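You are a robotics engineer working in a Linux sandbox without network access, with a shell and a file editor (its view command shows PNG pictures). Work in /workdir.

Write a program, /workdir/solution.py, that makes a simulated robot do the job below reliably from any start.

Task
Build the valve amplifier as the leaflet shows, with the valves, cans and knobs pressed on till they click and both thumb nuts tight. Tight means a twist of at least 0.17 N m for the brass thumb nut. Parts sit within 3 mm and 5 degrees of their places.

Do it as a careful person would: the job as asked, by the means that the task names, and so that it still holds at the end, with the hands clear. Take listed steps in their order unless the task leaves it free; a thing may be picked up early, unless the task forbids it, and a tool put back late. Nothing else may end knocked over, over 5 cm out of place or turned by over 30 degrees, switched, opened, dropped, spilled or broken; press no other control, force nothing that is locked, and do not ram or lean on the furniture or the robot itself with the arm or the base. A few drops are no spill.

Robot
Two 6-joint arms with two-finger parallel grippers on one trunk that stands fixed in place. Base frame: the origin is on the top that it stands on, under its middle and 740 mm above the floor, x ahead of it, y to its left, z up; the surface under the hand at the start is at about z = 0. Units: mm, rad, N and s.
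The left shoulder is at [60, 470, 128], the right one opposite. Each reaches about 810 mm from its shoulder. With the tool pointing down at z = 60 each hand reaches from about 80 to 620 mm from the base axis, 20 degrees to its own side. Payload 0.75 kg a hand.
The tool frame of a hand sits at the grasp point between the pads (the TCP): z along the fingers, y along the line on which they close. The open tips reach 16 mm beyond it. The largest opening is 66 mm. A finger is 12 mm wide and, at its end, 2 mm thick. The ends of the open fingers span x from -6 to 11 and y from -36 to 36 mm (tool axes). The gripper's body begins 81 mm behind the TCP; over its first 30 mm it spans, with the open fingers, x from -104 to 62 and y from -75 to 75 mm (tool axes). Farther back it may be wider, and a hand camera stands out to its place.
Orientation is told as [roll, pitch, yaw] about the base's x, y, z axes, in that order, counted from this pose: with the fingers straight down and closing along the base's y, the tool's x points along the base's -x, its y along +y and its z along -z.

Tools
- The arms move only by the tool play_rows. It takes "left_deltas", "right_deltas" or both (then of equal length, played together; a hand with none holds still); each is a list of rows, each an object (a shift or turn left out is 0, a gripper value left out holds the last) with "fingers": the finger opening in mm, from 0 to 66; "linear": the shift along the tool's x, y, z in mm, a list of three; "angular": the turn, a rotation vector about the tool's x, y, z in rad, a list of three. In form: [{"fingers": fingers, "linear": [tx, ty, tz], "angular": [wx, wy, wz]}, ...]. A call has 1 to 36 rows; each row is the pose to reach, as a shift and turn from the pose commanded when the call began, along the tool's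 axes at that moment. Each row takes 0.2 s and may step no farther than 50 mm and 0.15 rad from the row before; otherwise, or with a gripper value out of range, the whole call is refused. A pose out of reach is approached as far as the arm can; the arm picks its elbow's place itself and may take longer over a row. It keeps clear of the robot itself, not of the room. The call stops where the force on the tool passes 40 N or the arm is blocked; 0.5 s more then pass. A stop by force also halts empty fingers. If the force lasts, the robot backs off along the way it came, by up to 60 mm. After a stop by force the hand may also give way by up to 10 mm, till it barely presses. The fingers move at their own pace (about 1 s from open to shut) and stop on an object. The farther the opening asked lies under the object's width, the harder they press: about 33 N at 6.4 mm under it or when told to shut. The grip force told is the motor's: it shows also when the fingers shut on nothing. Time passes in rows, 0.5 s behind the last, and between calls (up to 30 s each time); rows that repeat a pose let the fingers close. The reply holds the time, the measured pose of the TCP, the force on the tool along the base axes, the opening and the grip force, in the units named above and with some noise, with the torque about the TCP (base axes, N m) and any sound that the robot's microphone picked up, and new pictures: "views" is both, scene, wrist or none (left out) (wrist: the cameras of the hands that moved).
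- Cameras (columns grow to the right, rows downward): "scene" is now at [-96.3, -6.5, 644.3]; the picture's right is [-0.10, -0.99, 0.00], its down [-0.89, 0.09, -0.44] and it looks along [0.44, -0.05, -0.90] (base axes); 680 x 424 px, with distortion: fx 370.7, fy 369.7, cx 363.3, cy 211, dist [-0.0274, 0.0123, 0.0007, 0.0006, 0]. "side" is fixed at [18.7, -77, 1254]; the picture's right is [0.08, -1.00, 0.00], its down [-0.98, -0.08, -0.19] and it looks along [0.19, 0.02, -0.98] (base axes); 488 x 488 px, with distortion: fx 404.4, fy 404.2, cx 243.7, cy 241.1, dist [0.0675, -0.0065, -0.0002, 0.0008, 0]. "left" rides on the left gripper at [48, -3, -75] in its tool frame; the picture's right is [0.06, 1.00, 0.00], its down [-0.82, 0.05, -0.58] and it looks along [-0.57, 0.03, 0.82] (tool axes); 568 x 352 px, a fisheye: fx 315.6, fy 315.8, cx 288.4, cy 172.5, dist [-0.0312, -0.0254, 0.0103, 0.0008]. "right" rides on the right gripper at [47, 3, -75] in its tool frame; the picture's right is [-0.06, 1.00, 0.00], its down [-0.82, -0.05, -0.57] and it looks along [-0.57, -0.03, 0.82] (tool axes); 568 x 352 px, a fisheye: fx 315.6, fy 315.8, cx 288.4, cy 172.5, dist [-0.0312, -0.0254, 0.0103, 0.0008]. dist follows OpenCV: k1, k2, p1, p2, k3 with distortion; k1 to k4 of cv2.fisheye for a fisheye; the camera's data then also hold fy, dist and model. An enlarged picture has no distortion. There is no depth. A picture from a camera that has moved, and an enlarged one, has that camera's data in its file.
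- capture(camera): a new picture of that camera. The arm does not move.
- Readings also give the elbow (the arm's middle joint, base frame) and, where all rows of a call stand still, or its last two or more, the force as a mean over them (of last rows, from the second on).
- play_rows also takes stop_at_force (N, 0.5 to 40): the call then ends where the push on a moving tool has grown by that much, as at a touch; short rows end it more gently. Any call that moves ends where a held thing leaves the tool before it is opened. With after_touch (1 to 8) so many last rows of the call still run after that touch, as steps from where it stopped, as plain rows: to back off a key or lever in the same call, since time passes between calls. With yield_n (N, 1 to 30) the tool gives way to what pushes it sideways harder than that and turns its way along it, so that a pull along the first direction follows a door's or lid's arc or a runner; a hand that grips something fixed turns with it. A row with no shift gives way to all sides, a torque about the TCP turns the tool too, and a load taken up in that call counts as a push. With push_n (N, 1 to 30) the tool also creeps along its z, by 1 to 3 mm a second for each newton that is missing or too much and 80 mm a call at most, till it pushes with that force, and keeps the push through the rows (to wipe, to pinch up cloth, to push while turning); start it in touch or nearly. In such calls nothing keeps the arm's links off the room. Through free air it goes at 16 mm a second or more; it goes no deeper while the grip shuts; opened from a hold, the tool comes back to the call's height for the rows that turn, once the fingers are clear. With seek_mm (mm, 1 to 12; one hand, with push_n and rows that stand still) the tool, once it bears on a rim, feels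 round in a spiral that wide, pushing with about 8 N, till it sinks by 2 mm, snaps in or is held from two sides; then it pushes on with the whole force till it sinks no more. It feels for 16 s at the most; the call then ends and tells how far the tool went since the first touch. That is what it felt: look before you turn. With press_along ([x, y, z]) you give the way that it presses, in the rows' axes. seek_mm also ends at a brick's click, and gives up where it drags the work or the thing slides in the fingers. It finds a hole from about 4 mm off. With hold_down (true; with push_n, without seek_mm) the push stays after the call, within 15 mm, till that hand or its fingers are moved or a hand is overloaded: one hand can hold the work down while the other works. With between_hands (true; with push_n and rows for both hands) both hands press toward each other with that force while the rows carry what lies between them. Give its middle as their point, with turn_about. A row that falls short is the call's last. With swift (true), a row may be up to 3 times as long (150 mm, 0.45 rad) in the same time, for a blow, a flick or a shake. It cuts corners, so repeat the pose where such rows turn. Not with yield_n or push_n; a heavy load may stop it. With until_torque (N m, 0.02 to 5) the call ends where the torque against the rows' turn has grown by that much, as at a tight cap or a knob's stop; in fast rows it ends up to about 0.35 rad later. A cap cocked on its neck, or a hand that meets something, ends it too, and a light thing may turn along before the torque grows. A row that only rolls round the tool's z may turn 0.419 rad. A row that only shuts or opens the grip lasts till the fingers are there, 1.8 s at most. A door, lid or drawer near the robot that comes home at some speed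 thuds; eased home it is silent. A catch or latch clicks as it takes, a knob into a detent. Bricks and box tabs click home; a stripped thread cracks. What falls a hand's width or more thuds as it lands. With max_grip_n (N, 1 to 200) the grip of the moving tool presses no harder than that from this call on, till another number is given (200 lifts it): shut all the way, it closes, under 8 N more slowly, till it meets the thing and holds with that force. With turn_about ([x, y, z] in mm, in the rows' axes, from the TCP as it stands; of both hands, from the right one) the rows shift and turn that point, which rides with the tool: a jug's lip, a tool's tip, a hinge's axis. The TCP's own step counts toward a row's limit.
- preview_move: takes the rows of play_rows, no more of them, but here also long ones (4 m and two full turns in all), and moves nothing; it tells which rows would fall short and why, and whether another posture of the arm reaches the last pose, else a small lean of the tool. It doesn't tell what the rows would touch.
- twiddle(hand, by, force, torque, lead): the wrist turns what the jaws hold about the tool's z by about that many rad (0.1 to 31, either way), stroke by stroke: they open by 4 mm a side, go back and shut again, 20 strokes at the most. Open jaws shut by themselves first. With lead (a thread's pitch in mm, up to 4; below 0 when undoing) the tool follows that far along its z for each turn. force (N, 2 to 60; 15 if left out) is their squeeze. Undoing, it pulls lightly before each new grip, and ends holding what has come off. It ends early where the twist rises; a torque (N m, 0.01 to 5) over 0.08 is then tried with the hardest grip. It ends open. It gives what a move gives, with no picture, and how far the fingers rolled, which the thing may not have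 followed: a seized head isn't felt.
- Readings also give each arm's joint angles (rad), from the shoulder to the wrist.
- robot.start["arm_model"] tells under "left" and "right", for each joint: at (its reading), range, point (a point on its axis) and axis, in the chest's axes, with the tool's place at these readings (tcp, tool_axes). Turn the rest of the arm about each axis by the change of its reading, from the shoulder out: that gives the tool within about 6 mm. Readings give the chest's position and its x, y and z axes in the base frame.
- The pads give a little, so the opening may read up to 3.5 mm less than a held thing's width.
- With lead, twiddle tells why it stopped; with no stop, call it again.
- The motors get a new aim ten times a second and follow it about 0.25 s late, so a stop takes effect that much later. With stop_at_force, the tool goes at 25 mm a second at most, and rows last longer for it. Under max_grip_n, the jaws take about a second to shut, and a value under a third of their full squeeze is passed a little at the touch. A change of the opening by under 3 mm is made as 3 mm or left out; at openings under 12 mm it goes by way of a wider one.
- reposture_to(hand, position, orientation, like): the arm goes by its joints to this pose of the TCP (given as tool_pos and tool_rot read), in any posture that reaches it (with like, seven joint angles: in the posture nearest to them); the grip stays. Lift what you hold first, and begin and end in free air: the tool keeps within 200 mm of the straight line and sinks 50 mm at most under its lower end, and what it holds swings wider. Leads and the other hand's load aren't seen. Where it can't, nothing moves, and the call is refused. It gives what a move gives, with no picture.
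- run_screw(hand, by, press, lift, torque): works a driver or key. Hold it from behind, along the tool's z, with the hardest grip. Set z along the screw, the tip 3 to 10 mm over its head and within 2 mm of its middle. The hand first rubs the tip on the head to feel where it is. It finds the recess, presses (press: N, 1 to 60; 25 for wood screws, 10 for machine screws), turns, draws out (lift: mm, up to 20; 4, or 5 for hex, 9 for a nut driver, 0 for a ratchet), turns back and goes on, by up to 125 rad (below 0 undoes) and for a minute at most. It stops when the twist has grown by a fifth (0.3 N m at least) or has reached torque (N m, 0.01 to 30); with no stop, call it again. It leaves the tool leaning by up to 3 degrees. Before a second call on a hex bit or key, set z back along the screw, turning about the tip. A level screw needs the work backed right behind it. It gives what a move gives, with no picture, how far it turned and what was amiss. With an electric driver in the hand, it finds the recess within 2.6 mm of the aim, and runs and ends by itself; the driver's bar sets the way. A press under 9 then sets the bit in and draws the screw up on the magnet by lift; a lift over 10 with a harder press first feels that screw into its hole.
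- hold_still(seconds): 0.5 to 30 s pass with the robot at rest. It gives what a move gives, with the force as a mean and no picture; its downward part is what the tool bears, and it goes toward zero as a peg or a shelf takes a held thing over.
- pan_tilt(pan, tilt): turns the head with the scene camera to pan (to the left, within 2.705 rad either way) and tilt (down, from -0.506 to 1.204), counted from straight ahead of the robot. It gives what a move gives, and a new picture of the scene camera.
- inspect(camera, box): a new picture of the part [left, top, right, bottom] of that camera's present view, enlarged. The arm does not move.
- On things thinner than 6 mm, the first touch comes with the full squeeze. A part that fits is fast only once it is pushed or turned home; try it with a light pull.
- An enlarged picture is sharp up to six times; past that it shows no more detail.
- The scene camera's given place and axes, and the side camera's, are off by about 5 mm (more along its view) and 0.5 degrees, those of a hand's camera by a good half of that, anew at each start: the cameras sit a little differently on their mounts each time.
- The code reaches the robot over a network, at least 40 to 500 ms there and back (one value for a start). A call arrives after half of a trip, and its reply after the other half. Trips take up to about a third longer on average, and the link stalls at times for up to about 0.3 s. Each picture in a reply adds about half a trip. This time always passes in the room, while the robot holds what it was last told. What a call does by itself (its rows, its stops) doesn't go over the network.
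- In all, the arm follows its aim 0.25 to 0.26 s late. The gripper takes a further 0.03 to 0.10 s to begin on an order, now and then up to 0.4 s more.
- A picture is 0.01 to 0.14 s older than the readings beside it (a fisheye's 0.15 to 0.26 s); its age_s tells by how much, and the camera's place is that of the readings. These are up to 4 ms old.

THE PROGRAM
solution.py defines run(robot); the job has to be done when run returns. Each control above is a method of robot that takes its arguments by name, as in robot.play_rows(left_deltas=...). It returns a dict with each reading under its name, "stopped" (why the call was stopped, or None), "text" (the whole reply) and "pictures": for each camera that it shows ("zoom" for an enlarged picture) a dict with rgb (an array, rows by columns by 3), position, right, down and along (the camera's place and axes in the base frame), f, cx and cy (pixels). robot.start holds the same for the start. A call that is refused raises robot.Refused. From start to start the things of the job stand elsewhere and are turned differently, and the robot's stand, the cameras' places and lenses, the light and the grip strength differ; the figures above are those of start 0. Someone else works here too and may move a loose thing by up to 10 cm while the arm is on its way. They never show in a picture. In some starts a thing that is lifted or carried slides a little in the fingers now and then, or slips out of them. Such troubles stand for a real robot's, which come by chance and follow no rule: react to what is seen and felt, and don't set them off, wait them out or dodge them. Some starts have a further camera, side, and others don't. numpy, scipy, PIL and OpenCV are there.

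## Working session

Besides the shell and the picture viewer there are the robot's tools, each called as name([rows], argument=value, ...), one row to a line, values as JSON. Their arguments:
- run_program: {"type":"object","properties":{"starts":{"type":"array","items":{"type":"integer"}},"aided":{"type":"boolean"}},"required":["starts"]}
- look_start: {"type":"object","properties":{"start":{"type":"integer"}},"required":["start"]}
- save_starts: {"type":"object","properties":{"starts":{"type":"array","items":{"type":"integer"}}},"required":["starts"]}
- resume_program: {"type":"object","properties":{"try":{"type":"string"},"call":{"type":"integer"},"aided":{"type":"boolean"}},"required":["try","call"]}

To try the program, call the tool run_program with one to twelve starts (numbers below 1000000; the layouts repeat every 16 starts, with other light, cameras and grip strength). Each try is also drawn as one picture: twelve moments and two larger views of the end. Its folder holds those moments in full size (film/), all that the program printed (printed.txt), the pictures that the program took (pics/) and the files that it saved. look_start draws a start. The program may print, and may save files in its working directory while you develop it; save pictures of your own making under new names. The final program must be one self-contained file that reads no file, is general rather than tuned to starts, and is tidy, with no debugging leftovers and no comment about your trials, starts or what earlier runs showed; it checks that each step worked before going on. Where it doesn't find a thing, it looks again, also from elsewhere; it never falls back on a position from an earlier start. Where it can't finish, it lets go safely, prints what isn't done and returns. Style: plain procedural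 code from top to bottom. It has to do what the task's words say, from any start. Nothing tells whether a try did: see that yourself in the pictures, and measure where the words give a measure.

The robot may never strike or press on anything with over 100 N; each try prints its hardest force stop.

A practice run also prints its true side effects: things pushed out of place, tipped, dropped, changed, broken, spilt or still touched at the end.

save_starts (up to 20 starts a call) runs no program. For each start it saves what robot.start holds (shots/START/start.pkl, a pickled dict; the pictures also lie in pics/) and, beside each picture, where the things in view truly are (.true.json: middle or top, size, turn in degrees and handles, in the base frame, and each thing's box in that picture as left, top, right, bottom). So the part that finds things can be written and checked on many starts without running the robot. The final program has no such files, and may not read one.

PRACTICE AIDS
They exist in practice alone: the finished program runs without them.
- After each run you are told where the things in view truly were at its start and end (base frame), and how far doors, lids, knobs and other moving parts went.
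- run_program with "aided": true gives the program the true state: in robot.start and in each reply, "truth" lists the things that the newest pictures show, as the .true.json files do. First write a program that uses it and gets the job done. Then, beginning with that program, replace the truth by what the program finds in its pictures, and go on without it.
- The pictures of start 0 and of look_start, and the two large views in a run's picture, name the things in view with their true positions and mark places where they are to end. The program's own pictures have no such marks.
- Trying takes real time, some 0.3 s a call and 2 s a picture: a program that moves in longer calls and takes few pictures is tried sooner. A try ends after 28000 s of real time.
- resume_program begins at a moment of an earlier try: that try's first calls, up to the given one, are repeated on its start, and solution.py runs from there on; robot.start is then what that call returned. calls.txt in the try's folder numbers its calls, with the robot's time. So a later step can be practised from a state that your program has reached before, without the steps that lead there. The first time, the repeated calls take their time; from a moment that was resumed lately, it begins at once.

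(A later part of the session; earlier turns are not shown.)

```bash
cd /workdir && cat src/48_world.py src/50_calibrate.py
```

```text
# ---------------------------------------------------------------- what is in the way

def solid(pose, half, low, high, rounding=0.0):
    """An upright box in a frame, its corners rounded; fully rounded it is a cylinder."""
    middle = pose @ shift(z=(low + high) / 2)
    return Record(middle=middle[:3, 3], inverse=inverse(middle), rounding=rounding,
                  half=np.append(np.broadcast_to(half, 2), (high - low) / 2))


def distance(points, solids, beyond=60.0):
    """From each point to the nearest solid, below zero inside it, and `beyond` at the most."""
    nearest = np.full(points.shape[:-1], beyond)
    for thing in solids:
        gap = abs(apply(thing.inverse, points)) - thing.half
        near = gap.max(-1) < nearest
        flat = gap[near, :2] + thing.rounding
        both = np.stack([length(np.maximum(flat, 0)) + np.minimum(flat.max(-1), 0) - thing.rounding, gap[near, 2]], -1)
        nearest[near] = np.minimum(nearest[near], length(np.maximum(both, 0)) + np.minimum(both.max(-1), 0))
    return nearest


def part_solid(kind, pose):
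    return solid(pose, kind.half, 0, kind.height, kind.half[0] if kind.is_round else 0)


def post_solids():
    return [solid(np.eye(4), 58, 0, 50, 58), solid(shift(-10), 42, 0, 700, 42)]


def fixed_solids():
    """The chassis, the robot's post and the feet of its arms."""
    solids = [solid(S.chassis, CHASSIS_HALF, 0, PLATE_Z + 2), *post_solids()]
    for hand in (LEFT, RIGHT):
        foot = shift(*SHOULDER[hand][:2])
        solids += [solid(foot, 110, 0, 72, 110), solid(foot, 65, 0, 170, 65)]
    return solids


def room_solids():
    """The wall behind the table, the neighbours' work on both sides, and the leaflet."""
    solids = [solid(shift(835), (100, 2000), 0, 2000), solid(shift(700, 640), (180, 200), 0, 250),
              solid(shift(700, -880), (180, 200), 0, 250)]
    if S.leaflet is not None:
        solids.append(solid(S.leaflet @ shift(5), (5, LEAFLET_HALF), 0, LEAFLET_SLANT))
    return solids


def chassis_solids():
    """What stands on the chassis."""
    solids = [solid(S.chassis @ shift(x, y), 17, 0, SOCKET_Z, 17) for x, y, _ in SOCKETS]
    solids += [solid(S.chassis @ shift(x, FRONT_ROW), 3, 0, STUD_TOP, 3) for x in (-143, 143)]
    solids += [solid(S.chassis @ shift(x, -72), 4, 0, SHAFT_TOP, 4) for x in (-50, 50)]
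    return solids + [part_solid(kind, S.chassis @ seat) for kind, seat in S.fitted]


def obstacles(leave_out=None):
    """All that is known to be in the way; before the survey, anything may stand anywhere on the table."""
    if not S.loose and not S.fitted:
        return [*post_solids(), solid(shift(400), (400, 900), 0, 120), solid(shift(700), (110, 900), 0, 250)]
    loose = [part_solid(part.kind, part.pose) for part in S.loose if part is not leave_out]
    return fixed_solids() + room_solids() + chassis_solids() + loose


# The gripper's rail, its camera and the bracket behind, as middles and half sizes in the tool frame.
HAND_BOXES = (((1, 0, -89), (22, 75, 12)), ((49, 0, -87), (13, 22, 13)), ((-79, 0, -118), (25, 25, 22)),
              ((-20, 0, -120), (60, 30, 22)))
BODY = np.concatenate([middle + half * (2 * np.array(list(np.ndindex(3, 1 + half[1] // 11, 2))) / (2, half[1] // 11, 1) - 1)
                       for middle, half in HAND_BOXES])
WRIST, WRIST_RADIUS = np.array([(0, 0, -150), (0, 0, -200)]), 48
TIP = 16.0


def finger_points(width, rises=(0, 4, 9, 15, 22, 30, 40, 52, 65, 78, 92)):
    """Points on each of the two fingers, at these distances from their tips."""
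    return np.array([[(across * min(6 + 0.3 * rise, 27), side * (width / 2 + out * min(2 + 0.37 * rise, 26)), TIP - rise)
                      for rise in rises for across in (-1, 0, 1) for out in (0, 1)] for side in (-1, 1)])


def part_points(kind):
    rim = disc(kind.half[0], 0)[::4] if kind.is_round else grid(-kind.half, kind.half, kind.half / (kind.half // 20 + 1)).reshape(-1, 3)
    return np.concatenate([rim + (0, 0, z) for z in np.linspace(0, kind.height, kind.height // 20 + 2)])


def hand_hulls(camera):
    """The convex pieces of the hands that may hide things from a camera."""
    hulls = []
    for hand in (LEFT, RIGHT) if camera == SCENE else (camera,):
        boxes = [cube(middle, half) for middle, half in HAND_BOXES if camera == SCENE]
        hulls += [apply(tool_now(hand), points) for points in (*finger_points(opening(hand), (0, 60)), *boxes)]
    return hulls


def hand_solids(tool, width):
    fingers = [solid(tool @ shift(y=side * (width / 2 + thick / 2)), (half, thick / 2), TIP - rise, TIP - rise + 16)
               for side in (-1, 1) for rise in (16, 32, 48, 64, 80) for half, thick in [(6 + 0.3 * rise, 2 + 0.37 * rise)]]
    boxes = [solid(tool @ shift(*middle), half[:2], -half[2], half[2]) for middle, half in HAND_BOXES]
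    return fingers + boxes + [solid(tool, WRIST_RADIUS, -250, -110, WRIST_RADIUS)]


def other_hand(hand):
    other = other_than(hand)
    held, tool = S.arms[other].held, tool_now(other)
    return hand_solids(tool, opening(other)) + ([part_solid(held.kind, tool @ held.pose)] if held else [])


def room_for_hand(tools, width, solids):
    """How near the hand comes to these solids at each tool pose; its body has to keep farther off."""
    body, wrist = apply(tools, BODY), apply(tools, WRIST)
    return np.minimum.reduce([distance(apply(tools, finger_points(width).reshape(-1, 3)), solids).min(-1),
                              np.minimum(distance(body, solids), body[..., 2] - 20).min(-1) - 6,
                              np.minimum(distance(wrist, solids, 120.0), wrist[..., 2] - 20).min(-1) - WRIST_RADIUS])


def room_on_the_way(hand, tools, solids):
    """Like room_for_hand, with what the hand carries, and keeping above things that may have been moved."""
    held = S.arms[hand].held
    points = finger_points(opening(hand), (0,)).reshape(-1, 3)
    if held:
        points = np.concatenate([points, apply(held.pose, part_points(held.kind))])
    points = apply(tools, points)
    return np.minimum(room_for_hand(tools, opening(hand), solids), np.minimum(distance(points, solids), points[..., 2] - 42).min(-1))


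def raised(hand, motors, level, swing):
    """These motor angles with the tool brought up to a level: straight up, or by swinging the shoulder."""
    tool = tool_pose(hand, motors)
    rise = max(level - tool[2, 3], 0)
    straight = motors_for(hand, shift(z=rise) @ tool)
    if not swing and joint_room(straight) > 0:
        return straight
    wrist = links(hand, motors)[1][:3, 3] - SHOULDER[hand]
    return motors - min(rise / length(wrist), max(np.arctan2(length(wrist[:2]), wrist[2]) - 0.4, 0)) * np.eye(6)[1]


def travel(hand, goal, **options):
    """Go to these motor angles on the lowest way that keeps clear of everything known."""
    if joint_room(goal) < -0.15:
        raise Trouble("the place is out of reach")
    reset_aim(hand)
    here, solids = S.arms[hand].goal, obstacles() + other_hand(hand)
    shares = np.linspace(0, 1, 14)[:, None]
    ends = room_on_the_way(hand, tool_pose(hand, np.array([here, goal])), solids)
    ways = []
    for level in (0, *range(90, 370, 25)):
        for swing in (False, True) if level else (False,):
            way = np.array([here, raised(hand, here, level, swing), raised(hand, goal, level, swing), goal])
            motors = (way[:-1, None] + shares * np.diff(way, axis=0)[:, None]).reshape(-1, 6)
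            tools = tool_pose(hand, motors)
            from_ends = length(tools[:, :3, 3] - tools[[0, -1], None, :3, 3])
            wanted = np.minimum((ends[:, None] + 0.3 * from_ends).min(0), 30) - 2
            lack = max((wanted - room_on_the_way(hand, tools, solids)).max(), 0)
            ways.append(Record(lack=lack, cost=lack + 0.03 * level, waypoints=way[1:]))
        best = min(ways, key=lambda w: w.cost)
        if best.cost <= 0.03 * level:
            break
    note("  travel", hand, tool_pose(hand, goal)[:3, 3], "level", (best.cost - best.lack) / 0.03, "lack", best.lack, ends)  # dev
    if best.lack > 20 or ends[1] < -8:
        raise Trouble("there is no clear way for the hand")
    if not follow(hand, [*best.waypoints, goal], 30.0 if S.arms[hand].held else 45.0, **options):
        raise Trouble("the hand was stopped on its way")


def park(hand):
    if abs(S.arms[hand].goal - PARKED).max() > 0.01:
        travel(hand, PARKED)


def approach(hand, pose, **options):
    """Travel to a pose in free air and settle there."""
    travel(hand, motors_for(hand, pose) - RUN_UP, **options)
    settle(hand, pose)


# ---------------------------------------------------------------- calibration

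def dark_spots(view, scale):
    """Round dark spots on a light ground, as rows of column, row and diameter in mm."""
    grey = view.rgb.astype(np.float32).mean(-1)
    kernel = cv2.getStructuringElement(cv2.MORPH_ELLIPSE, (int(14 * scale) | 1,) * 2)
    ground = cv2.morphologyEx(cv2.GaussianBlur(grey, (0, 0), 0.7), cv2.MORPH_CLOSE, kernel)
    depth = 1 - grey / np.maximum(ground, 1)
    labels, _ = ndimage.label((depth > 0.28) & (ground > 0.5 * np.percentile(grey, 95)))
    spots = []
    for label, box in enumerate(ndimage.find_objects(labels), 1):
        box = tuple(slice(max(0, side.start - 2), side.stop + 2) for side in box)
        inside = labels[box] == label
        area = inside.sum()
        if area < 3:
            continue
        narrow, wide = np.linalg.eigvalsh(np.cov(np.nonzero(inside)) + np.eye(2) / 12)
        if wide < 4 * narrow and (area < 12 or area > 0.85 * 4 * np.pi * np.sqrt(narrow * wide)):
            row, column = ndimage.center_of_mass(np.clip(depth[box] - 0.12, 0, 0.3) * ndimage.binary_dilation(inside))
            spots.append((column + box[1].start, row + box[0].start, 2 * np.sqrt(area / np.pi) / scale))
    return np.array(spots).reshape(-1, 3)


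def match_sockets(view, spots):
    """The chassis's pose as this view has it, and which spots are which sockets' bores."""
    bores = spots[(spots[:, 2] > 5) & (spots[:, 2] < 14), :2]
    seen = on_level(view, bores, SOCKET_Z) @ (1, 1j, 0)
    pattern = SOCKETS @ (1, 1j, 0)
    best = (4.2, None)
    for a, b in ((0, 3), (0, 6), (3, 4), (1, 6), (2, 4)):
        factors = (seen[:, None] - seen) / (pattern[a] - pattern[b])
        for i, j in zip(*np.nonzero(abs(abs(factors) - 1) < 0.2)):
            placed = seen[j] + factors[i, j] * (pattern - pattern[b])
            gaps = abs(placed[:, None] - seen)
            score = np.exp(-(gaps.min(1) / 9) ** 2).sum()
            if score > best[0]:
                best = (score, (gaps, seen[j] - factors[i, j] * pattern[b], np.angle(factors[i, j])))
    if best[1] is None:
        raise Trouble("the chassis's sockets were not seen")
    gaps, middle, yaw = best[1]
    near = gaps.min(1) < 9
    return shift(middle.real, middle.imag) @ turn(Z, yaw), SOCKETS[near], bores[gaps.argmin(1)[near]]


def sight_chassis(view):
    """The camera's true pose, from the dots on the empty chassis, with the dots and their pixels."""
    scale = pixels_per_mm(view, apply(S.chassis, SOCKETS.mean(0)))
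    spots = dark_spots(view, scale)
    _, points, pixels = match_sockets(view, spots)
    small = spots[spots[:, 2] < 5, :2]
    change = np.zeros(6)

    def misses(v):
        seen = project(view, apply(S.chassis, points), view.pose @ from_vector(v))
        return np.concatenate([(seen - pixels).ravel() / 0.3, v[:3] / 20, v[3:] / 0.08])

    for allowed in (2.5, 1.5, 0.7, None):
        change = least_squares(misses, change, loss="soft_l1", x_scale="jac").x
        if allowed is None:
            return view.pose @ from_vector(change), apply(S.chassis, points), pixels
        gaps = length(project(view, apply(S.chassis, DOTS), view.pose @ from_vector(change))[:, None] - small)
        near = gaps.min(1, initial=np.inf) < allowed * scale
        if near.sum() < 25:
            raise Trouble("too few of the chassis's dots were seen")
        points, pixels = DOTS[near], small[gaps.argmin(1)[near]]


# How far the joints' zeros, the arm's base and the camera's mount may be off.
ERROR_SIZES = np.array([0.07] * 6 + [10, 10, 5, 0.01, 0.01, 0.001] + [3, 3, 3, 0.005, 0.005, 0.005])


def set_errors(hand, errors):
    arm = S.arms[hand]
    arm.offsets = errors[:6]
    arm.base = shift(*SHOULDER[hand]) @ from_vector(errors[6:12]) @ inverse(shift(*SHOULDER[hand]))
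    arm.mount = arm.given_mount @ from_vector(errors[12:])


def fit_arm(hand, sightings):
    """Fit the arm's errors to its camera's views of the chassis; gives the typical miss in mm."""
    def misses(scaled):
        set_errors(hand, scaled * ERROR_SIZES)
        return np.concatenate([(project(view, points, camera_pose(hand, view.given)) - pixels).ravel()
                               / pixels_per_mm(view, points[0]) / 0.15 for view, points, pixels in sightings] + [scaled])

    result = least_squares(misses, np.zeros(len(ERROR_SIZES)), diff_step=1e-4, max_nfev=15)
    return 0.15 * np.sqrt(np.mean(misses(result.x) ** 2))


def calibration_postures(hand, count):
    """Postures, high above the table, whose views of the chassis tell most about the arm's errors."""
    random = np.random.default_rng(0)
    middle = apply(S.chassis, (0, 0, SOCKET_Z))
    tries = 4000
    cameras = (shift(*middle) @ turn(Z, random.uniform(-np.pi, np.pi, tries)) @ turn(Y, random.uniform(0, 0.9, tries))
               @ shift(z=random.uniform(220, 450, tries)) @ DOWN @ turn(Z, random.uniform(-np.pi, np.pi, tries))
               @ turn(X, -0.17))
    tools = cameras @ inverse(S.arms[hand].mount)
    postures = motors_for(hand, tools)
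    body = apply(tools, cube((-20, 0, -60), (85, 75, 80)))
    safe = (body[..., 2].min(1) > 170) & (body[..., 0].max(1) < 500) & (length(body[..., :2]).min(1) > 170)
    postures = postures[safe & (joint_room(postures) > 0.08) & (abs(postures[:, 3]) < 1.4)][:150]
    marks = apply(S.chassis, SOCKETS)

    def directions(errors):
        set_errors(hand, errors)
        local = apply(inverse(tool_pose(hand, postures) @ S.arms[hand].mount), marks)
        return (local[..., :2] / local[..., 2:]).reshape(len(postures), -1) / 2e-4

    slopes = np.stack([directions(e) - directions(-e) for e in np.diag(ERROR_SIZES * 0.01)], -1) / 0.02
    set_errors(hand, 0 * ERROR_SIZES)
    gains, known, chosen = np.swapaxes(slopes, 1, 2) @ slopes, np.eye(len(ERROR_SIZES)), []
    for _ in range(min(count, len(postures))):
        chosen.append(np.linalg.slogdet(known + gains)[1].argmax())
        known, gains[chosen[-1]] = known + gains[chosen[-1]], 0
    return sorted(postures[chosen], key=lambda q: q[5])


def plate_colour(view):
    """The colour that a camera gives the chassis's plate; all other colours are judged against it."""
    marks = apply(S.chassis, [(x, y, PLATE_Z) for x in range(-100, 101, 5) for y in (-87, -47, 23)])
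    return np.median(view.rgb[nearest_pixel(view.rgb, project(view, marks))], 0)


def calibrate_arm(hand):
    sightings, miss = [], np.inf
    for posture in calibration_postures(hand, 9):
        try:
            travel(hand, posture)
            view = look(hand, apply(S.chassis, cube((0, -5, 47), (125, 105, 7))))
            sightings.append((view, *sight_chassis(view)[1:]))
        except Trouble:
            continue
        S.arms[hand].mount_readings.append(inverse(read_pose(hand)) @ view.given)
        S.arms[hand].given_mount = from_vector(to_vector(np.array(S.arms[hand].mount_readings)).mean(0))
        miss = fit_arm(hand, sightings)
    park(hand)
    note("calibrated", hand, len(sightings), miss, np.degrees(S.arms[hand].offsets), to_vector(S.arms[hand].base))  # dev
    if len(sightings) < 6 or miss > 0.5:
        raise Trouble(f"the {hand} arm could not be calibrated")
    for view, _, _ in sightings:
        view.pose = camera_pose(hand, view.given)
    S.white[hand] = np.median([plate_colour(view) for view, _, _ in sightings], 0)


def calibrate():
    """Find the chassis, then bring the scene camera and both arms into line with it."""
    S.scene_pose = given_pose(act("pan_tilt", pan=-0.1, tilt=0.98)["pictures"][SCENE])
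    view = panorama(WORK_AREA)
    S.chassis = match_sockets(view, dark_spots(view, pixels_per_mm(view, (300, -100, 50))))[0]
    view = look(SCENE, apply(S.chassis, cube((0, -5, 47), (110, 95, 7))))
    S.scene_pose = view.pose = sight_chassis(view)[0]
    S.white = {SCENE: plate_colour(view)}
    for hand in (RIGHT, LEFT):
        calibrate_arm(hand)
```

```bash
cd /workdir && cat src/55_find.py
```

```text
# ---------------------------------------------------------------- finding the parts

LEAFLET = [piece(cube((0, 0, LEAFLET_SLANT / 2), (0, LEAFLET_HALF, LEAFLET_SLANT / 2)), PAPER)]
TABLE_LOW, TABLE_HIGH = np.array([20, -620]), np.array([720, 440])
ANY_FACE, ANY_TILT = np.linspace(0, np.pi, 3), np.linspace(0, np.pi, 13)
WIDE_OPEN = 66.0


def colours_at(view, points):
    pixels = np.float32(project(view, points))
    return np.float32(cv2.remap(view.rgb, pixels[..., 0], pixels[..., 1], cv2.INTER_LINEAR) / S.white[view.camera])


def lowest(kind, poses):
    return apply(poses, kind.corners)[..., 2].min(-1)


def middle_of(kind, pose):
    return apply(pose, (0, 0, kind.height / 2))


def attitudes(kind, tilts):
    """Poses of a part at these angles from upright, each with its mark over the origin and its lowest point level with it."""
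    poses = []
    for tilt in tilts[tilts < kind.most_tilt + 0.01]:
        headings = max(round(36 * np.sin(tilt)), 1) if kind.is_round else 120 if kind is GUARD else 28
        for spin in (0, np.pi / 2) if kind is TRANSFORMER and np.sin(tilt) > 0.01 else (0,):
            poses += list(turn(Z, around(headings)) @ turn(Y, tilt) @ turn(Z, spin))
    poses = np.array(poses)
    return shift(*-apply(poses, kind.mark).T[:2], -lowest(kind, poses)) @ poses


def outside_chassis(point):
    return (abs(apply(inverse(S.chassis), point)[:2]) - CHASSIS_HALF).max()


def levels_near(point, step):
    """The heights at which a fallen part may have come to rest here."""
    outside = outside_chassis(point)
    return np.arange(PLATE_Z if outside < -25 else 0, 135 if outside < 25 else 35, step)


def patches(views, box, detail):
    return [p for p in (patch(view, box, detail) for view in views) if p]


def fit_resting(views, kind, pose):
    """The part at rest that these views show near a pose; one view cannot tell its height or slope.

    Its score tells how clear its edges are, its evidence also how many of them there are."""
    middle, free = middle_of(kind, pose), 0.1 if len(views) == 1 else 1.0
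    slope = (0.01 if abs(pose[2, 2]) > 0.999 else 0.2) * free
    close = patches(views, apply(pose, cube((0, 0, kind.height / 2), (*kind.half + 20, kind.height / 2 + 20))), 4.0)
    fitted, scores = refine(close, kind.shape, pose, shift(*middle), (10, 10, 5 * free ** 2, slope, slope, 0.3))
    if kind.is_round:
        fitted = fitted @ turn(Z, -to_vector(inverse(pose) @ fitted)[5])
    evidence = (scores - 0.2) @ [outline(view, kind.shape, fitted).weights.sum() for view in close]
    return Record(kind=kind, pose=fitted, score=scores.sum() / len(views), evidence=evidence)


def look_alikes(kind, pose):
    """The other poses in which a part fills much the same space."""
    turns = [frame(axes, 0) for axes in Rotation.create_group("O").as_matrix()] if kind is TRANSFORMER else [DOWN]
    return [pose @ shift(z=kind.height / 2) @ other @ shift(z=-kind.height / 2) for other in turns if other[1, :3].sum() > 0]


def guesses(views, kind, mark_at, reach, tilts, levels):
    """Roughly fitting poses, with their scores, of a part whose mark the first view shows within reach of a point."""
    pixel, size = project(views[0], mark_at), length(kind.corners - kind.mark).max() + reach + 6
    ends = on_level(views[0], pixel, min(levels)), on_level(views[0], pixel, max(levels) + kind.height)
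    wide = patches(views, np.concatenate([cube(end, (size, size, 0)) for end in ends]), 1.3)
    offsets = grid((-reach, -reach), (reach, reach), 2.0 if reach < 20 else 2.5).reshape(-1, 3)
    tried = []
    for rest in attitudes(kind, tilts) if wide else ():
        height = apply(rest, kind.mark)[2]
        centres = np.array([on_level(views[0], pixel, level + height) for level in levels]) - (0, 0, height)
        shifts = (centres[:, None] + offsets).reshape(-1, 3)
        scores = sum(rough_scores(view, kind.shape, shift(*centres.mean(0)) @ rest, shifts - centres.mean(0)) for view in wide)
        tried.append((scores.max(), shift(*shifts[scores.argmax()]) @ rest))
    return sorted(tried, key=lambda t: -t[0])


def signs(view, sign, size, z):
    """The points at height z where a colour or a set of rings shows best."""
    points = grid(TABLE_LOW, TABLE_HIGH, 1.0, z)
    rgb = cv2.GaussianBlur(colours_at(view, points), (0, 0), 0.8)
    if isinstance(sign, tuple):
        along_x, along_y = np.gradient(rgb.mean(-1))
        votes = 0
        for c, s, _ in circle(1, 0, around(24)).astype(np.float32):
            edge = np.maximum(abs(along_x * c + along_y * s) - abs(along_y * c - along_x * s) - 0.002, 0)
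            for radius in sign:
                votes = votes + np.roll(edge / (edge + 0.01), (-round(radius * c), -round(radius * s)), (0, 1))
        votes = votes / (24 * len(sign))
    else:
        votes = cv2.GaussianBlur(likeness(tint_of(rgb), sign) * rgb.any(-1), (0, 0), 0.4 * size)
    peaks = (votes == ndimage.maximum_filter(votes, 19)) & (votes > 0.15)
    return points[peaks][np.argsort(-votes[peaks])]


def behind_fixtures(view, points):
    """Which of these points are seen on the chassis, the leaflet or the robot rather than on the table."""
    pixels = project(view, points)
    hidden = distance(on_level(view, pixels, PLATE_Z), fixed_solids()) < -4
    covers = [apply(S.chassis @ seat, part_points(kind)) for kind, seat in S.fitted]
    for cover in covers + ([] if S.leaflet is None else [apply(S.leaflet, LEAFLET[0].points)]):
        hidden |= within(pixels, silhouette(view, cover), 4.0)
    return hidden


def overlap(view, a, b):
    """Whether two finds are seen in much the same place."""
    return any(within(project(view, apply(p.pose, [p.kind.mark, (0, 0, p.kind.height / 2)])),
                      silhouette(view, apply(q.pose, part_points(q.kind))), 3.0).any() for p, q in ((a, b), (b, a)))


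def distinct(view, parts):
    """These finds, the best first, without those that repeat a better one."""
    kept = []
    for part in sorted(parts, key=lambda p: -p.score):
        if not any(overlap(view, part, other) for other in kept):
            kept.append(part)
    return kept


def is_free(kind, pose):
    """Whether a part could be here, going by what has been fitted."""
    fitted = [part_solid(other, S.chassis @ seat) for other, seat in S.fitted if not (other.plugs_in and kind in (SHIELD, GUARD))]
    return distance(middle_of(kind, pose)[None], fitted)[0] > 0


def finds(view, kind, rough):
    """The parts that these rough guesses turn out to be. Places where a closer look showed none count for less."""
    rough = [pose for _, pose in sorted(rough, key=lambda g: -g[0]) if is_free(kind, pose)]
    parts = [fit_resting([view], kind, pose) for pose in rough[:20]]
    for part in parts:
        part.score -= 0.08 * sum(length((middle_of(kind, part.pose) - place)[:2]) < 25 for name, place in S.mistaken if name == kind.name)
    return distinct(view, [part for part in parts if part.score > 0.25])


def detect(view, kind):
    """The parts of a kind that stand or lie on the table in their usual way."""
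    level = GUARD_REST_Z if kind is GUARD else 0.0
    tilts = ANY_FACE[:2 if kind.height > 3 * kind.half[0] else 1]
    reach = 4 if isinstance(kind.sign, tuple) else 2 * round(0.35 * kind.half.max()) + 4
    marks = signs(view, kind.sign, kind.half.min(), level + kind.mark[2])
    marks = marks[~behind_fixtures(view, marks)][:18]
    return finds(view, kind, [guess for at in marks for guess in guesses([view], kind, at, reach, tilts, [level])[:3]])


def detect_fallen(view, kind, spot):
    """The parts of a kind round a spot, whichever way they lie and on whatever."""
    colour = kind.shape[0].colour
    marks = (grid(spot[:2] - 80, spot[:2] + 80, 40, spot[2] + 10).reshape(-1, 3) if colour == GREY
             else signs(view, colour, kind.half.min(), spot[2] + 15)[:10])
    return finds(view, kind, [guess for at in marks for guess in guesses([view], kind, at, 20, ANY_TILT, levels_near(at, 28))[:4]])


def find_leaflet(view):
    """The frame of the leaflet's foot, with z running up the sheet; None where none is seen."""
    wide = patch(view, cube((600, -100, 100), (180, 480, 100)), 0.45)
    offsets = grid((-100, -48), (100, 48), 4.0).reshape(-1, 3)
    tried = []
    for y, yaw in itertools.product(range(-300, 200, 100), np.arange(-0.15, 0.16, 0.025)):
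        pose = shift(540, y) @ turn(Z, yaw) @ turn(Y, LEAFLET_LEAN)
        scores = rough_scores(wide, LEAFLET, pose, offsets)
        tried.append((scores.max(), shift(*offsets[scores.argmax()]) @ pose))
    score, pose = max(tried, key=lambda t: t[0])
    note("leaflet", score, pose[:2, 3], heading(pose[:2, 0]))  # dev
    return pose if score > 0.3 else None


def known(kind):
    return [part for part in S.loose if part.kind is kind]


def still_to_fit(kind):
    return sum(other is kind for other, _ in STEPS[len(S.fitted):])


def forget(part):
    S.loose = [other for other in S.loose if other is not part]


def survey():
    """Look over the whole table for the loose parts; those that are hidden from the head are kept as they were."""
    for hand in (LEFT, RIGHT):
        park(hand)
    view = panorama(WORK_AREA)
    S.table_tint = np.median(tint_of(colours_at(view, grid((100, -500), (520, 330), 10))), (0, 1))
    if S.leaflet is None:
        S.leaflet = find_leaflet(view)
    hidden = [part for part in S.loose if behind_fixtures(view, apply(part.pose, part_points(part.kind))).any()]
    S.loose = [part for kind in KINDS if still_to_fit(kind) for part in
               distinct(view, detect(view, kind) + [old for old in hidden if old.kind is kind])[:still_to_fit(kind)]]
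    note("survey", [(p.kind.name[:9], middle_of(p.kind, p.pose).round().astype(int).tolist(), round(float(p.score), 2)) for p in S.loose])  # dev


def viewpoint(hand, point, slant, far, solids, across=(0, 0, 0)):
    """Motor angles from which the hand's camera sees a point at about this slant, if possible from across a direction."""
    random, tries = np.random.default_rng(S.attempts), 2500
    slants = abs(slant + random.normal(0, 0.25, tries))
    cameras = (shift(*point) @ turn(Z, random.uniform(-np.pi, np.pi, tries)) @ turn(Y, slants) @ shift(z=far) @ DOWN
               @ turn(Z, random.uniform(-np.pi, np.pi, tries)))
    tools = cameras @ turn(X, -0.17) @ inverse(S.arms[hand].mount)
    motors = motors_for(hand, tools)
    usable = joint_room(motors) > 0.03
    ways, tools, motors = -cameras[usable, :3, 2], tools[usable], motors[usable]
    sight = distance(point + ways[:, None] * np.arange(21, far, 12.0)[:, None], solids).min(-1)
    room = room_for_hand(tools, WIDE_OPEN, solids)
    cost = (1.5 * abs(slants[usable] - slant) + 0.5 * abs(ways @ across) + 0.05 * abs(motors - S.arms[hand].goal).sum(1)
            + 0.03 * np.maximum(18 - sight, 0))
    if not (room > 22).any():
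        raise Trouble(f"the {hand} hand has no room to look at the place")
    return motors[np.where(room > 22, cost, np.inf).argmin()]


def look_from(hand, motors):
    park(other_than(hand))
    travel(hand, motors, fingers=WIDE_OPEN)
    set_fingers(hand, WIDE_OPEN)


def look_at_part(camera, kind, pose, margin=22):
    points = apply(pose, part_points(kind))
    return look(camera, np.concatenate([points + step for step in cube((0, 0, 0), (margin, margin, 0))[::2]]))


def examine(hand, part):
    """Look at a loose part from above and from the side, and bring its pose up to date; where it is gone, forget it."""
    kind, middle, views = part.kind, middle_of(part.kind, part.pose), []
    for slant in (0, 0.7):
        look_from(hand, viewpoint(hand, middle, slant, 190 + 0.8 * kind.half.max(), obstacles(part), part.pose[:3, 2] * (1, 1, 0)))
        views.append(look_at_part(hand, kind, part.pose, 35))
    fits, mark = [fit_resting(views, kind, part.pose)], apply(part.pose, kind.mark)
    for reach, tilts, levels, count in ((14, ANY_FACE, [lowest(kind, part.pose)], 4), (20, ANY_TILT, levels_near(middle, 11), 12)):
        fits += [fit_resting(views, kind, pose) for _, pose in guesses(views, kind, mark, reach, tilts, levels)[:count]]
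        best = max(fits, key=lambda fit: (is_free(kind, fit.pose), fit.evidence))
        if best.score > 0.42:
            break
    best = max([best] + [fit_resting(views, kind, pose) for pose in look_alikes(kind, best.pose)], key=lambda fit: fit.evidence)
    note("examined", kind.name, best.score, best.evidence, len(fits), middle_of(kind, best.pose), middle_of(kind, best.pose) - middle, best.pose[:3, 2]); seen("examine", views, kind, best.pose)  # dev
    if best.score < 0.3 or not is_free(kind, best.pose):
        forget(part)
        S.mistaken.append((kind.name, middle))
        raise Trouble(f"the {kind.name} is not where it was thought to be")
    part.pose, part.score = best.pose, best.score
    return views


def nearer_hand(point):
    return LEFT if point[1] > -30 else RIGHT


def confirm(part):
    """Examine a part with the nearer hand, or else the other one. Tells whether it is there."""
    nearer = nearer_hand(part.pose[:3, 3])
    for hand in (nearer, other_than(nearer)):
        if any(other is part for other in S.loose):
            with contextlib.suppress(Trouble):
                return bool(examine(hand, part))
    return False


def search(kind):
    """Look for one more part with the hands' cameras: first round the place where it was lost, then all over the table."""
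    spots = np.concatenate([S.lost_at[None] * (1, 1, 0), grid((100, -560), (660, 420), 140).reshape(-1, 3)])
    away = length((spots - S.lost_at)[:, :2])
    for slant, index in sorted(itertools.product((0, 0.5), range(len(spots))), key=lambda v: away[v[1]] + 400 * v[0]):
        spot = spots[index] + (0, 0, levels_near(spots[index], 28)[0])
        hand = nearer_hand(spot)
        with contextlib.suppress(Trouble):
            look_from(hand, viewpoint(hand, spot, slant, 330, obstacles()))
            view = look(hand, cube(spot, (105, 105, 0)))
            parts = detect_fallen(view, kind, spot) if away[index] < 220 else detect(view, kind)
            note("search", spot, slant, [(middle_of(kind, p.pose).round().tolist(), round(float(p.score), 2)) for p in parts]); seen("search", [view], kind, parts[0].pose if parts else shift(*spot))  # dev
            for part in [part for part in parts if not any(overlap(view, part, other) for other in known(kind))][:2]:
                S.loose.append(part)
                if confirm(part):
                    return
                forget(part)
    raise Hopeless(f"the {kind.name} was not found anywhere")


def find_again(kind):
    """Make sure where all loose parts of a kind are."""
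    survey()
    for part in known(kind):
        confirm(part)
    while len(known(kind)) < still_to_fit(kind):
        search(kind)
```

```bash
cd /workdir && cat src/60_pick.py
```

```text
# ---------------------------------------------------------------- picking up

FIT, PASS, MOVE = "to fit it", "to hand it over", "to move it"
BACK_OFF = 45.0
DETOUR = 22.0  # what putting a part down and taking it anew costs, in mm of room for the fingers


def not_table(view, points):
    """Which of these points a view shows in another colour than the table's."""
    off = tint_of(cv2.GaussianBlur(colours_at(view, points), (0, 0), 0.8)) - S.table_tint
    return (length(off[..., :2]) > 0.17) | (off[..., 2] < -0.9) | (off[..., 2] > 0.35)


def clutter_round(view, part):
    """Points of whatever lies round a part, from a view from above."""
    middle = middle_of(part.kind, part.pose)[:2]
    points = grid(middle - 70, middle + 70, 2.0, 18)
    pixels = project(view, points)
    taken = not_table(view, points) & colours_at(view, points).any(-1)
    for cover in [apply(part.pose, p.points) for p in part.kind.shape] + view.hidden_by:
        taken &= ~within(pixels.reshape(-1, 2), silhouette(view, cover), -3.5 * pixels_per_mm(view, points[35, 35])).reshape(taken.shape)
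    return points[ndimage.binary_opening(taken)]


def grips(heights, turns, leans, offsets=(0,), flips=(0,)):
    """Tool poses in a part's frame: at a height, from a side, leaning from its axis, and held back."""
    height, side, lean, offset, flip = np.array(list(itertools.product(heights, turns, leans, offsets, flips))).T
    return shift(z=height) @ turn(Z, side) @ turn(Y, lean) @ shift(z=offset) @ DOWN @ turn(Z, flip)


def lean_of(tools):
    """How far each tool is from pointing straight down."""
    return np.arccos(-tools[..., 2, 2].clip(-1, 1))


def width_at(kind, grip):
    if not kind.is_round:
        return 2 * kind.half[abs(grip[..., :2, 1]).argmax(-1)]
    return np.where(grip[..., 2, 3] < 34, 2 * kind.half[0], kind.width)


def reach_for(hand, tools, back=BACK_OFF):
    return np.minimum(joint_room(motors_for(hand, tools)), joint_room(motors_for(hand, tools @ shift(z=-back))))


def seat_turns(kind, seat):
    """The poses, all equally right, that a part may have in its seat."""
    return S.chassis @ seat @ turn(Z, around(36 if kind.is_round else 2))


def reach_at_seat(hand, tools, kind, seat):
    above = shift(z=entry_depth(kind, seat) + 20) @ tools
    return np.minimum(joint_room(motors_for(hand, tools)), joint_room(motors_for(hand, above)))


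def top_grips(hand, kind, seat):
    """The grips from above, each with its cost in mm of room; infinite where it cannot fit the part."""
    if kind is GUARD:
        choices = (grips([kind.grip], around(2), (0, 0.13, -0.13))[:, None] @ turn(X, np.linspace(-0.12, 0.12, 7))).reshape(-1, 4, 4)
    else:
        choices = grips([kind.grip], around(24 if kind.is_round else 4), (0, 0.13, -0.13, 0.26, -0.26, 0.39, -0.39))
    if seat is None:
        return choices, np.full(len(choices), np.inf)
    reach = reach_at_seat(hand, seat_turns(kind, seat)[:, None] @ choices, kind, seat).max(0)
    fits = (reach > 0) & ((lean_of(choices) < 0.01) | (kind is not NUT))
    return choices, np.where(fits, 20 * lean_of(choices) + 40 * np.maximum(0.3 - reach, 0), np.inf)


def fitting_hand(kind, seat):
    return min((RIGHT, LEFT), key=lambda hand: top_grips(hand, kind, seat)[1].min())


def side_grips(hand, kind, pose, seat):
    """The grips that can only move a part, turn it over or hand it on, with their uses and costs."""
    heights = np.arange(21, kind.height - 14, 5.0) if kind.plugs_in else {max(kind.height - 16, 9.5), max(kind.height / 2, 9.5)}
    sides = heading(pose[2, :2]) + around(32) if kind.is_round else around(4)
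    choices = grips(heights, sides, (0.8, 0.95, 1.17, 1.37, np.pi / 2, 1.77, 1.97, 2.2, 2.35), (6, 10), (0, np.pi))
    lean, height = lean_of(choices), choices[:, 2, 3]
    cost = 6 * lean_of(pose @ choices)
    if not kind.plugs_in:
        return choices, np.full(len(choices), MOVE), cost + DETOUR * np.where(lean < 1, 1, 2)
    passes = (height < kind.height - 41) & (lean > 1.3) & (hand == LEFT and seat is not None)
    return choices, np.where(passes, PASS, MOVE), cost + 5 * abs(np.cos(lean)) + np.where(passes, 0.05 * height, DETOUR)


def grip_choices(hand, kind, pose, seat):
    """The grips that this hand can reach, each with what it is good for and what it costs in mm of room."""
    choices, cost = top_grips(hand, kind, seat)
    uses = np.where(np.isfinite(cost), FIT, MOVE)
    cost = np.where(uses == FIT, cost, DETOUR * (3 if kind.plugs_in else 1) + 20 * lean_of(choices))
    if kind is not GUARD and (kind.plugs_in or pose[2, 2] < 0.97):
        choices, uses, cost = map(np.concatenate, zip((choices, uses, cost), side_grips(hand, kind, pose, seat)))
    tools = pose @ choices
    usable = (lean_of(tools) < 1.05) & (abs(tools[:, 2, 1]) < 0.6) & (reach_for(hand, tools) > 0)
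    return choices[usable], uses[usable], cost[usable]


def clear_of_robot(hand, tool):
    """Ask the robot whether its own body leaves room for a grip and for the way into it."""
    for pose in (tool, tool @ shift(z=-BACK_OFF)):
        closer = shift(*4 * unit(SHOULDER[hand] - pose[:3, 3]) * (1, 1, 0)) @ pose
        rows = rows_to(hand, links(hand, motors_for(hand, closer[None]))[2])
        if "no clear posture" in act("preview_move", **{hand + "_deltas": rows})["text"]:
            return False
    return True


def choose_grip(hand, part, seat, clutter=(), checked=False):
    """The best grip for this hand, with its use, its worth and how wide the fingers may open."""
    choices, uses, cost = grip_choices(hand, part.kind, part.pose, seat)
    if not len(choices):
        return Record(hand=hand, worth=-np.inf, room=-np.inf)
    tools, widths, solids = part.pose @ choices, width_at(part.kind, choices), obstacles(part)
    reach, (room, gap) = reach_for(hand, tools), np.zeros((2, len(choices)))
    for width in np.unique(widths):
        alike = widths == width
        fingers = apply(tools[alike], finger_points(width + 8).reshape(-1, 3))
        beside = cKDTree(clutter[:, :2]).query(fingers[..., :2], distance_upper_bound=20)[0] if len(clutter) else 20
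        room[alike] = np.minimum(room_for_hand(tools[alike], width + 8, solids), 20 * (fingers[..., 2].min(1) - 1.5))
        gap[alike] = np.minimum(room[alike], np.maximum(beside - 3, fingers[..., 2] - 30).min(1))
    for tried in S.tried_grips:
        cost = cost + 15 * np.exp(-(length(to_vector(inverse(tried) @ tools) / (20, 20, 20, 0.4, 0.4, 0.4))) ** 2)
    worth = (np.minimum(gap, 7) + 1.5 * np.minimum(gap, 0) + 3 * np.minimum(room, 0) - cost - 20 * np.maximum(0.25 - reach, 0)
             - 0.3 * abs(motors_for(hand, tools) - S.arms[hand].goal).sum(1))
    ranked = np.argsort(-worth)[:30]
    best = next((index for index in ranked if not checked or clear_of_robot(hand, tools[index])), ranked[0])
    note("  grip", hand, uses[best], choices[best][2, 3], "lean", lean_of(choices[best]), lean_of(tools[best]), "room", room[best], gap[best], gap.max(), "cost", cost[best], "reach", reach[best], len(clutter)) if checked else 0  # dev
    return Record(hand=hand, pose=choices[best], use=uses[best], worth=worth[best], room=room[best],
                  opening=min(widths[best] + 8 + np.clip(2 * gap[best] - 4, 0, 8), WIDE_OPEN))


def grips_well(hand, held):
    return -5 < opening(hand) - width_at(held.kind, inverse(held.pose)) < 3


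def check_grip(hand):
    held = S.arms[hand].held
    if opening(hand) < 8:
        lose_hold(hand)
    if not grips_well(hand, held):
        raise Trouble(f"the {hand} hand does not hold the {held.kind.name} as it should")


def close_on(hand, kind, pose, use):
    set_fingers(hand, 0)
    held = Record(kind=kind, pose=inverse(tool_now(hand)) @ pose, use=use, tries=0)
    note("closed", hand, opening(hand), held.pose[:3, 3])  # dev
    if not grips_well(hand, held):
        raise Trouble(f"the {hand} hand did not get hold of the {kind.name}")
    S.arms[hand].held = held


def measure_held(hand):
    """Find, with the hand's camera and the head's, how the part lies between the fingers: it may have slid or swung."""
    check_grip(hand)
    held, tool = S.arms[hand].held, tool_now(hand)
    kind = held.kind
    views = [look_at_part(camera, kind, tool @ held.pose, 18) for camera in (hand, SCENE)]
    box = apply(tool @ held.pose, cube((0, 0, kind.height / 2), (*kind.half + 24, kind.height / 2 + 20)))
    wide, close = patches(views, box, 1.3), patches(views, box, 4.0)
    centred = shift(y=-middle_of(kind, held.pose)[1]) @ held.pose
    slides = grid((-12, -12), (12, 18), 1.5).reshape(-1, 3)[:, [0, 2, 1]] @ tool[:3, :3].T
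    tried = []
    for swing in np.arange(-0.5, 0.51, 0.05):
        swung = tool @ turn(Y, swing) @ centred
        scores = sum(rough_scores(view, kind.shape, swung, slides) for view in wide).reshape(17, 21)
        for index in np.flatnonzero(scores == ndimage.maximum_filter(scores, 3)):
            tried.append((scores.flat[index] * (1 - 0.2 * abs(swing)), shift(*slides[index]) @ swung))
    starts = [tool @ centred] + [pose for _, pose in sorted(tried, key=lambda t: -t[0])[:16]]
    fits = [refine(close, kind.shape, start, tool, (3, 0.5, 3, 0.005, 0.08, 0.005)) for start in starts]
    pose, scores = fits[np.argmax([scores.sum() * (1 if index else 1.06) for index, (_, scores) in enumerate(fits)])]
    note("held", hand, scores, to_vector(inverse(tool) @ pose @ inverse(held.pose)), [round(float(f[1].mean()), 2) for f in fits[:5]]); seen("held", views, kind, pose)  # dev
    if scores.max() < 0.25:
        raise Trouble(f"the {kind.name} cannot be made out in the {hand} hand")
    held.pose = inverse(tool) @ pose


def pick(hand, part, seat):
    """Pick a loose part up."""
    kind = part.kind
    views = examine(hand, part)
    plan = choose_grip(hand, part, seat, clutter_round(views[0], part), checked=True)
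    if plan.room < -5:
        raise Trouble(f"there is no room to grip the {kind.name}")
    S.tried_grips.append(part.pose @ plan.pose)
    approach(hand, part.pose @ plan.pose @ shift(z=-BACK_OFF))
    views.append(look_at_part(hand, kind, part.pose))
    before = part.pose  # dev
    part.pose = fit_resting(views, kind, part.pose).pose
    score = fit_resting(views[-1:], kind, part.pose).score
    note("last look", score, middle_of(kind, part.pose) - middle_of(kind, before)); seen("last", views[-1:], kind, part.pose)  # dev
    if score < 0.25:
        raise Trouble(f"the {kind.name} has been moved")
    set_fingers(hand, plan.opening)
    slide(hand, part.pose @ plan.pose @ shift(z=-BACK_OFF + 8))
    if not reach_in(hand, part.pose @ plan.pose):
        raise Trouble(f"the fingers met something before they were round the {kind.name}")
    close_on(hand, kind, part.pose, plan.use)
    forget(part)
    S.tried_grips = []
    lift(hand, BACK_OFF)
    check_grip(hand)


def lift(hand, height):
    """Raise the hand straight up, as far as it reaches."""
    ends = shift(z=np.linspace(height, 0, 6)) @ tool_goal(hand)
    slide(hand, ends[(joint_room(motors_for(hand, ends)) > -0.1).argmax()])


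def meeting_poses(held, seat):
    """Tool poses of both hands for passing a part from the left hand to the right one's fitting grip."""
    choices, cost = top_grips(RIGHT, held.kind, seat)
    choices = choices[cost <= cost.min() + 1]
    giver = hand_solids(inverse(held.pose), opening(LEFT) + 14)
    taker = np.concatenate([finger_points(held.kind.width + 14).reshape(-1, 3), BODY])
    gaps = distance(apply(choices, taker), giver).min(-1)
    random, tries = np.random.default_rng(S.attempts), 3000
    chosen = random.choice(np.argsort(-np.minimum(gaps, 12))[:10], tries)
    lefts = (shift(*random.uniform((240, -40, 70), (420, 180, 190), (tries, 3)).T) @ turn(Z, random.normal(np.pi / 2, 0.6, tries))
             @ turn(Y, random.uniform(0.3, 1.3, tries)) @ DOWN @ turn(Z, random.uniform(-np.pi, np.pi, tries)))
    rights = lefts @ held.pose @ choices[chosen]
    reach = np.minimum(reach_for(LEFT, lefts), reach_for(RIGHT, rights, BACK_OFF + 40))
    lefts, rights, gaps, reach = (values[reach > 0.05] for values in (lefts, rights, gaps[chosen], reach))
    room = np.minimum.reduce([room_on_the_way(LEFT, lefts, obstacles()),
                              *(room_for_hand(rights @ shift(z=-back), WIDE_OPEN, obstacles()) for back in (0, BACK_OFF + 40))])
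    twist = abs(motors_for(LEFT, lefts)[:, 3]) + abs(motors_for(RIGHT, rights)[:, 3])
    worth = np.minimum(room, 30) + 3 * np.minimum(gaps, 12) + 30 * np.minimum(reach, 0.3) - 0.12 * lefts[:, 2, 3] - 3 * twist
    if not len(worth) or gaps[worth.argmax()] < 2 or room[worth.argmax()] < 15:
        raise Trouble(f"the hands cannot meet over the {held.kind.name}")
    best = worth.argmax()
    note("meeting", len(worth), lefts[best][:3, 3], lefts[best][:3, 2], rights[best][:3, 2], "gap", gaps[best], "room", room[best], reach[best], twist[best])  # dev
    return lefts[best], inverse(lefts[best] @ held.pose) @ rights[best]


def hand_over(seat):
    """Pass the part from the left hand to the right one."""
    held = S.arms[LEFT].held
    for _ in range(3):
        left, grip = meeting_poses(held, seat)
        before = held.pose
        approach(LEFT, left)
        measure_held(LEFT)
        if moved(held.kind, before, held.pose) < 8:
            break
    pose = tool_now(LEFT) @ held.pose
    travel(RIGHT, motors_for(RIGHT, pose @ grip @ shift(z=-BACK_OFF - 40)), fingers=WIDE_OPEN)
    settle(RIGHT, pose @ grip @ shift(z=-BACK_OFF))
    check_grip(LEFT)
    views = [look_at_part(RIGHT, held.kind, pose)]
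    close = patches(views, cube(middle_of(held.kind, pose), held.kind.height / 2 + 15), 4.0)
    before = pose  # dev
    pose, score = refine(close, held.kind.shape, pose, pose @ grip, (2, 2, 1, 0.01, 0.01, 0.005), (3, 2, 1.5, 1, 0.7, 0.5, 0.3))
    note("right sees", score[0], to_vector(inverse(before @ grip) @ pose @ grip)); seen("meet", views, held.kind, pose)  # dev
    set_fingers(RIGHT, held.kind.width + 14)
    settle(RIGHT, pose @ grip @ shift(z=-BACK_OFF + 8))
    if not reach_in(RIGHT, pose @ grip):
        raise Trouble(f"the right hand did not get round the {held.kind.name}")
    check_grip(LEFT)
    close_on(RIGHT, held.kind, pose, FIT)
    let_go(LEFT)
    park(LEFT)


def moved(kind, before, after):
    """How far apart two poses of a part put its surface."""
    return length(apply(after, part_points(kind)) - apply(before, part_points(kind))).max()


def let_go(hand):
    """Open the fingers and draw the hand back along them."""
    S.arms[hand].held = None
    set_fingers(hand, min(opening(hand) + 12, WIDE_OPEN))
    ends = tool_goal(hand) @ shift(z=np.linspace(-BACK_OFF, 0, 6))
    slide(hand, ends[(joint_room(motors_for(hand, ends)) > -0.1).argmax()])


def free_spots(kind, hand, taker):
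    """Spots on the table that suit a part which one hand puts down and another picks up, with their worth."""
    spots = grid((90, -500), (520, 330), 5.0)
    taken = ndimage.binary_opening(not_table(panorama(WORK_AREA, 2), spots))
    free = 5.0 * ndimage.distance_transform_edt(np.pad(~taken, 1))[1:-1, 1:-1]
    free = np.minimum(free, distance(spots + (0, 0, 10), obstacles(), 200.0))
    worth = (np.minimum(free - max(kind.half.max(), kind.height / 2), 35)
             - 0.5 * np.maximum(abs(length((spots - SHOULDER[taker])[..., :2]) - 400) - 130, 0)
             - 0.5 * np.maximum(length((spots - SHOULDER[hand])[..., :2]) - 540, 0))
    order = np.argsort(-worth.ravel())[:600:8]
    return spots.reshape(-1, 3)[order], worth.ravel()[order]


def set_down(hand, seat):
    """Put the held part on a free piece of table, as near as can be to the way that it is best picked up from."""
    held = S.arms[hand].held
    kind, grip = held.kind, inverse(held.pose)
    spots, spot_worth = free_spots(kind, hand, LEFT if kind.plugs_in else fitting_hand(kind, seat))
    spin = np.pi / 2 - heading(grip[:3, 1])
    spin = spin if kind.is_round else np.pi / 2 * np.round(spin / (np.pi / 2))
    choices = []
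    for rank, tilt in enumerate((np.pi / 2, 1.2, 0.9) if kind.plugs_in else (0, np.pi / 2, np.pi)):
        rests = (turn(Z, around(12))[:, None] @ turn(Y, np.array([tilt, -tilt])) @ turn(Z, spin) @ shift(z=-kind.height / 2)).reshape(-1, 4, 4)
        places = (shift(*spots.T)[:, None] @ shift(z=-lowest(kind, rests)) @ rests).reshape(-1, 4, 4)
        reach = reach_for(hand, places @ grip)
        usable = (reach > 0) & (lean_of(places @ grip) < 1.15)
        room = room_for_hand(places[usable] @ grip, opening(hand) + 12, obstacles())
        worth = np.repeat(spot_worth, len(rests))[usable] + np.minimum(room, 20) + 40 * np.minimum(reach[usable], 0.3) - 45 * rank
        choices += zip(worth[room > 3], places[usable][room > 3])
    if not choices:
        raise Trouble(f"there is no free place to put the {kind.name} down")
    worth, place = max(choices, key=lambda c: c[0])
    note("set down", hand, middle_of(kind, place), place[:3, 2], worth, (place @ grip)[:3, 2])  # dev
    approach(hand, shift(z=BACK_OFF) @ place @ grip)
    with contextlib.suppress(Trouble):
        measure_held(hand)
    slide(hand, shift(z=-1.5 - lowest(kind, place @ grip @ held.pose)) @ place @ grip, stop_at_force=8)
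    S.loose.append(Record(kind=kind, pose=place @ grip @ held.pose, score=0.5))
    let_go(hand)


def best_plan(parts, seat):
    """Which of these parts to take, with which hand and how."""
    plans = [(choose_grip(hand, part, seat), part) for part in parts for hand in (LEFT, RIGHT)]
    plan, part = max(plans, key=lambda p: p[0].worth + 20 * p[1].score)
    if plan.worth == -np.inf:
        raise Trouble(f"the {part.kind.name} is out of reach")
    return plan, part


def standing_in_the_way(plan, part):
    """The standing parts that the hand would knock over on this grip."""
    return [other for other in S.loose if other is not part and other.pose[2, 2] > 0.9 and other.kind.height > 40
            and room_for_hand(part.pose @ plan.pose, plan.opening, [part_solid(other.kind, other.pose)]) < 1]


def holder():
    return next((hand for hand in (RIGHT, LEFT) if S.arms[hand].held), None)


def fetch(kind, seat):
    """Get a part of this kind into a hand that can fit it; tells which hand that is."""
    for _ in range(12):
        hand = holder()
        if hand is None:
            if not known(kind):
                search(kind)
            plan, part = best_plan([part for part in known(kind) if outside_chassis(part.pose[:3, 3]) < 0] or known(kind), seat)
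            in_the_way = standing_in_the_way(plan, part)
            if in_the_way:
                plan, part = best_plan(in_the_way, None)
            pick(plan.hand, part, None if in_the_way else seat)
            continue
        held = S.arms[hand].held
        held.tries += 1
        if held.use == MOVE or held.tries > 2:
            set_down(hand, seat if held.kind is kind else None)
        elif held.use == PASS:
            hand_over(seat)
        else:
            return hand
    raise Trouble(f"no good grip on the {kind.name} was had")
```

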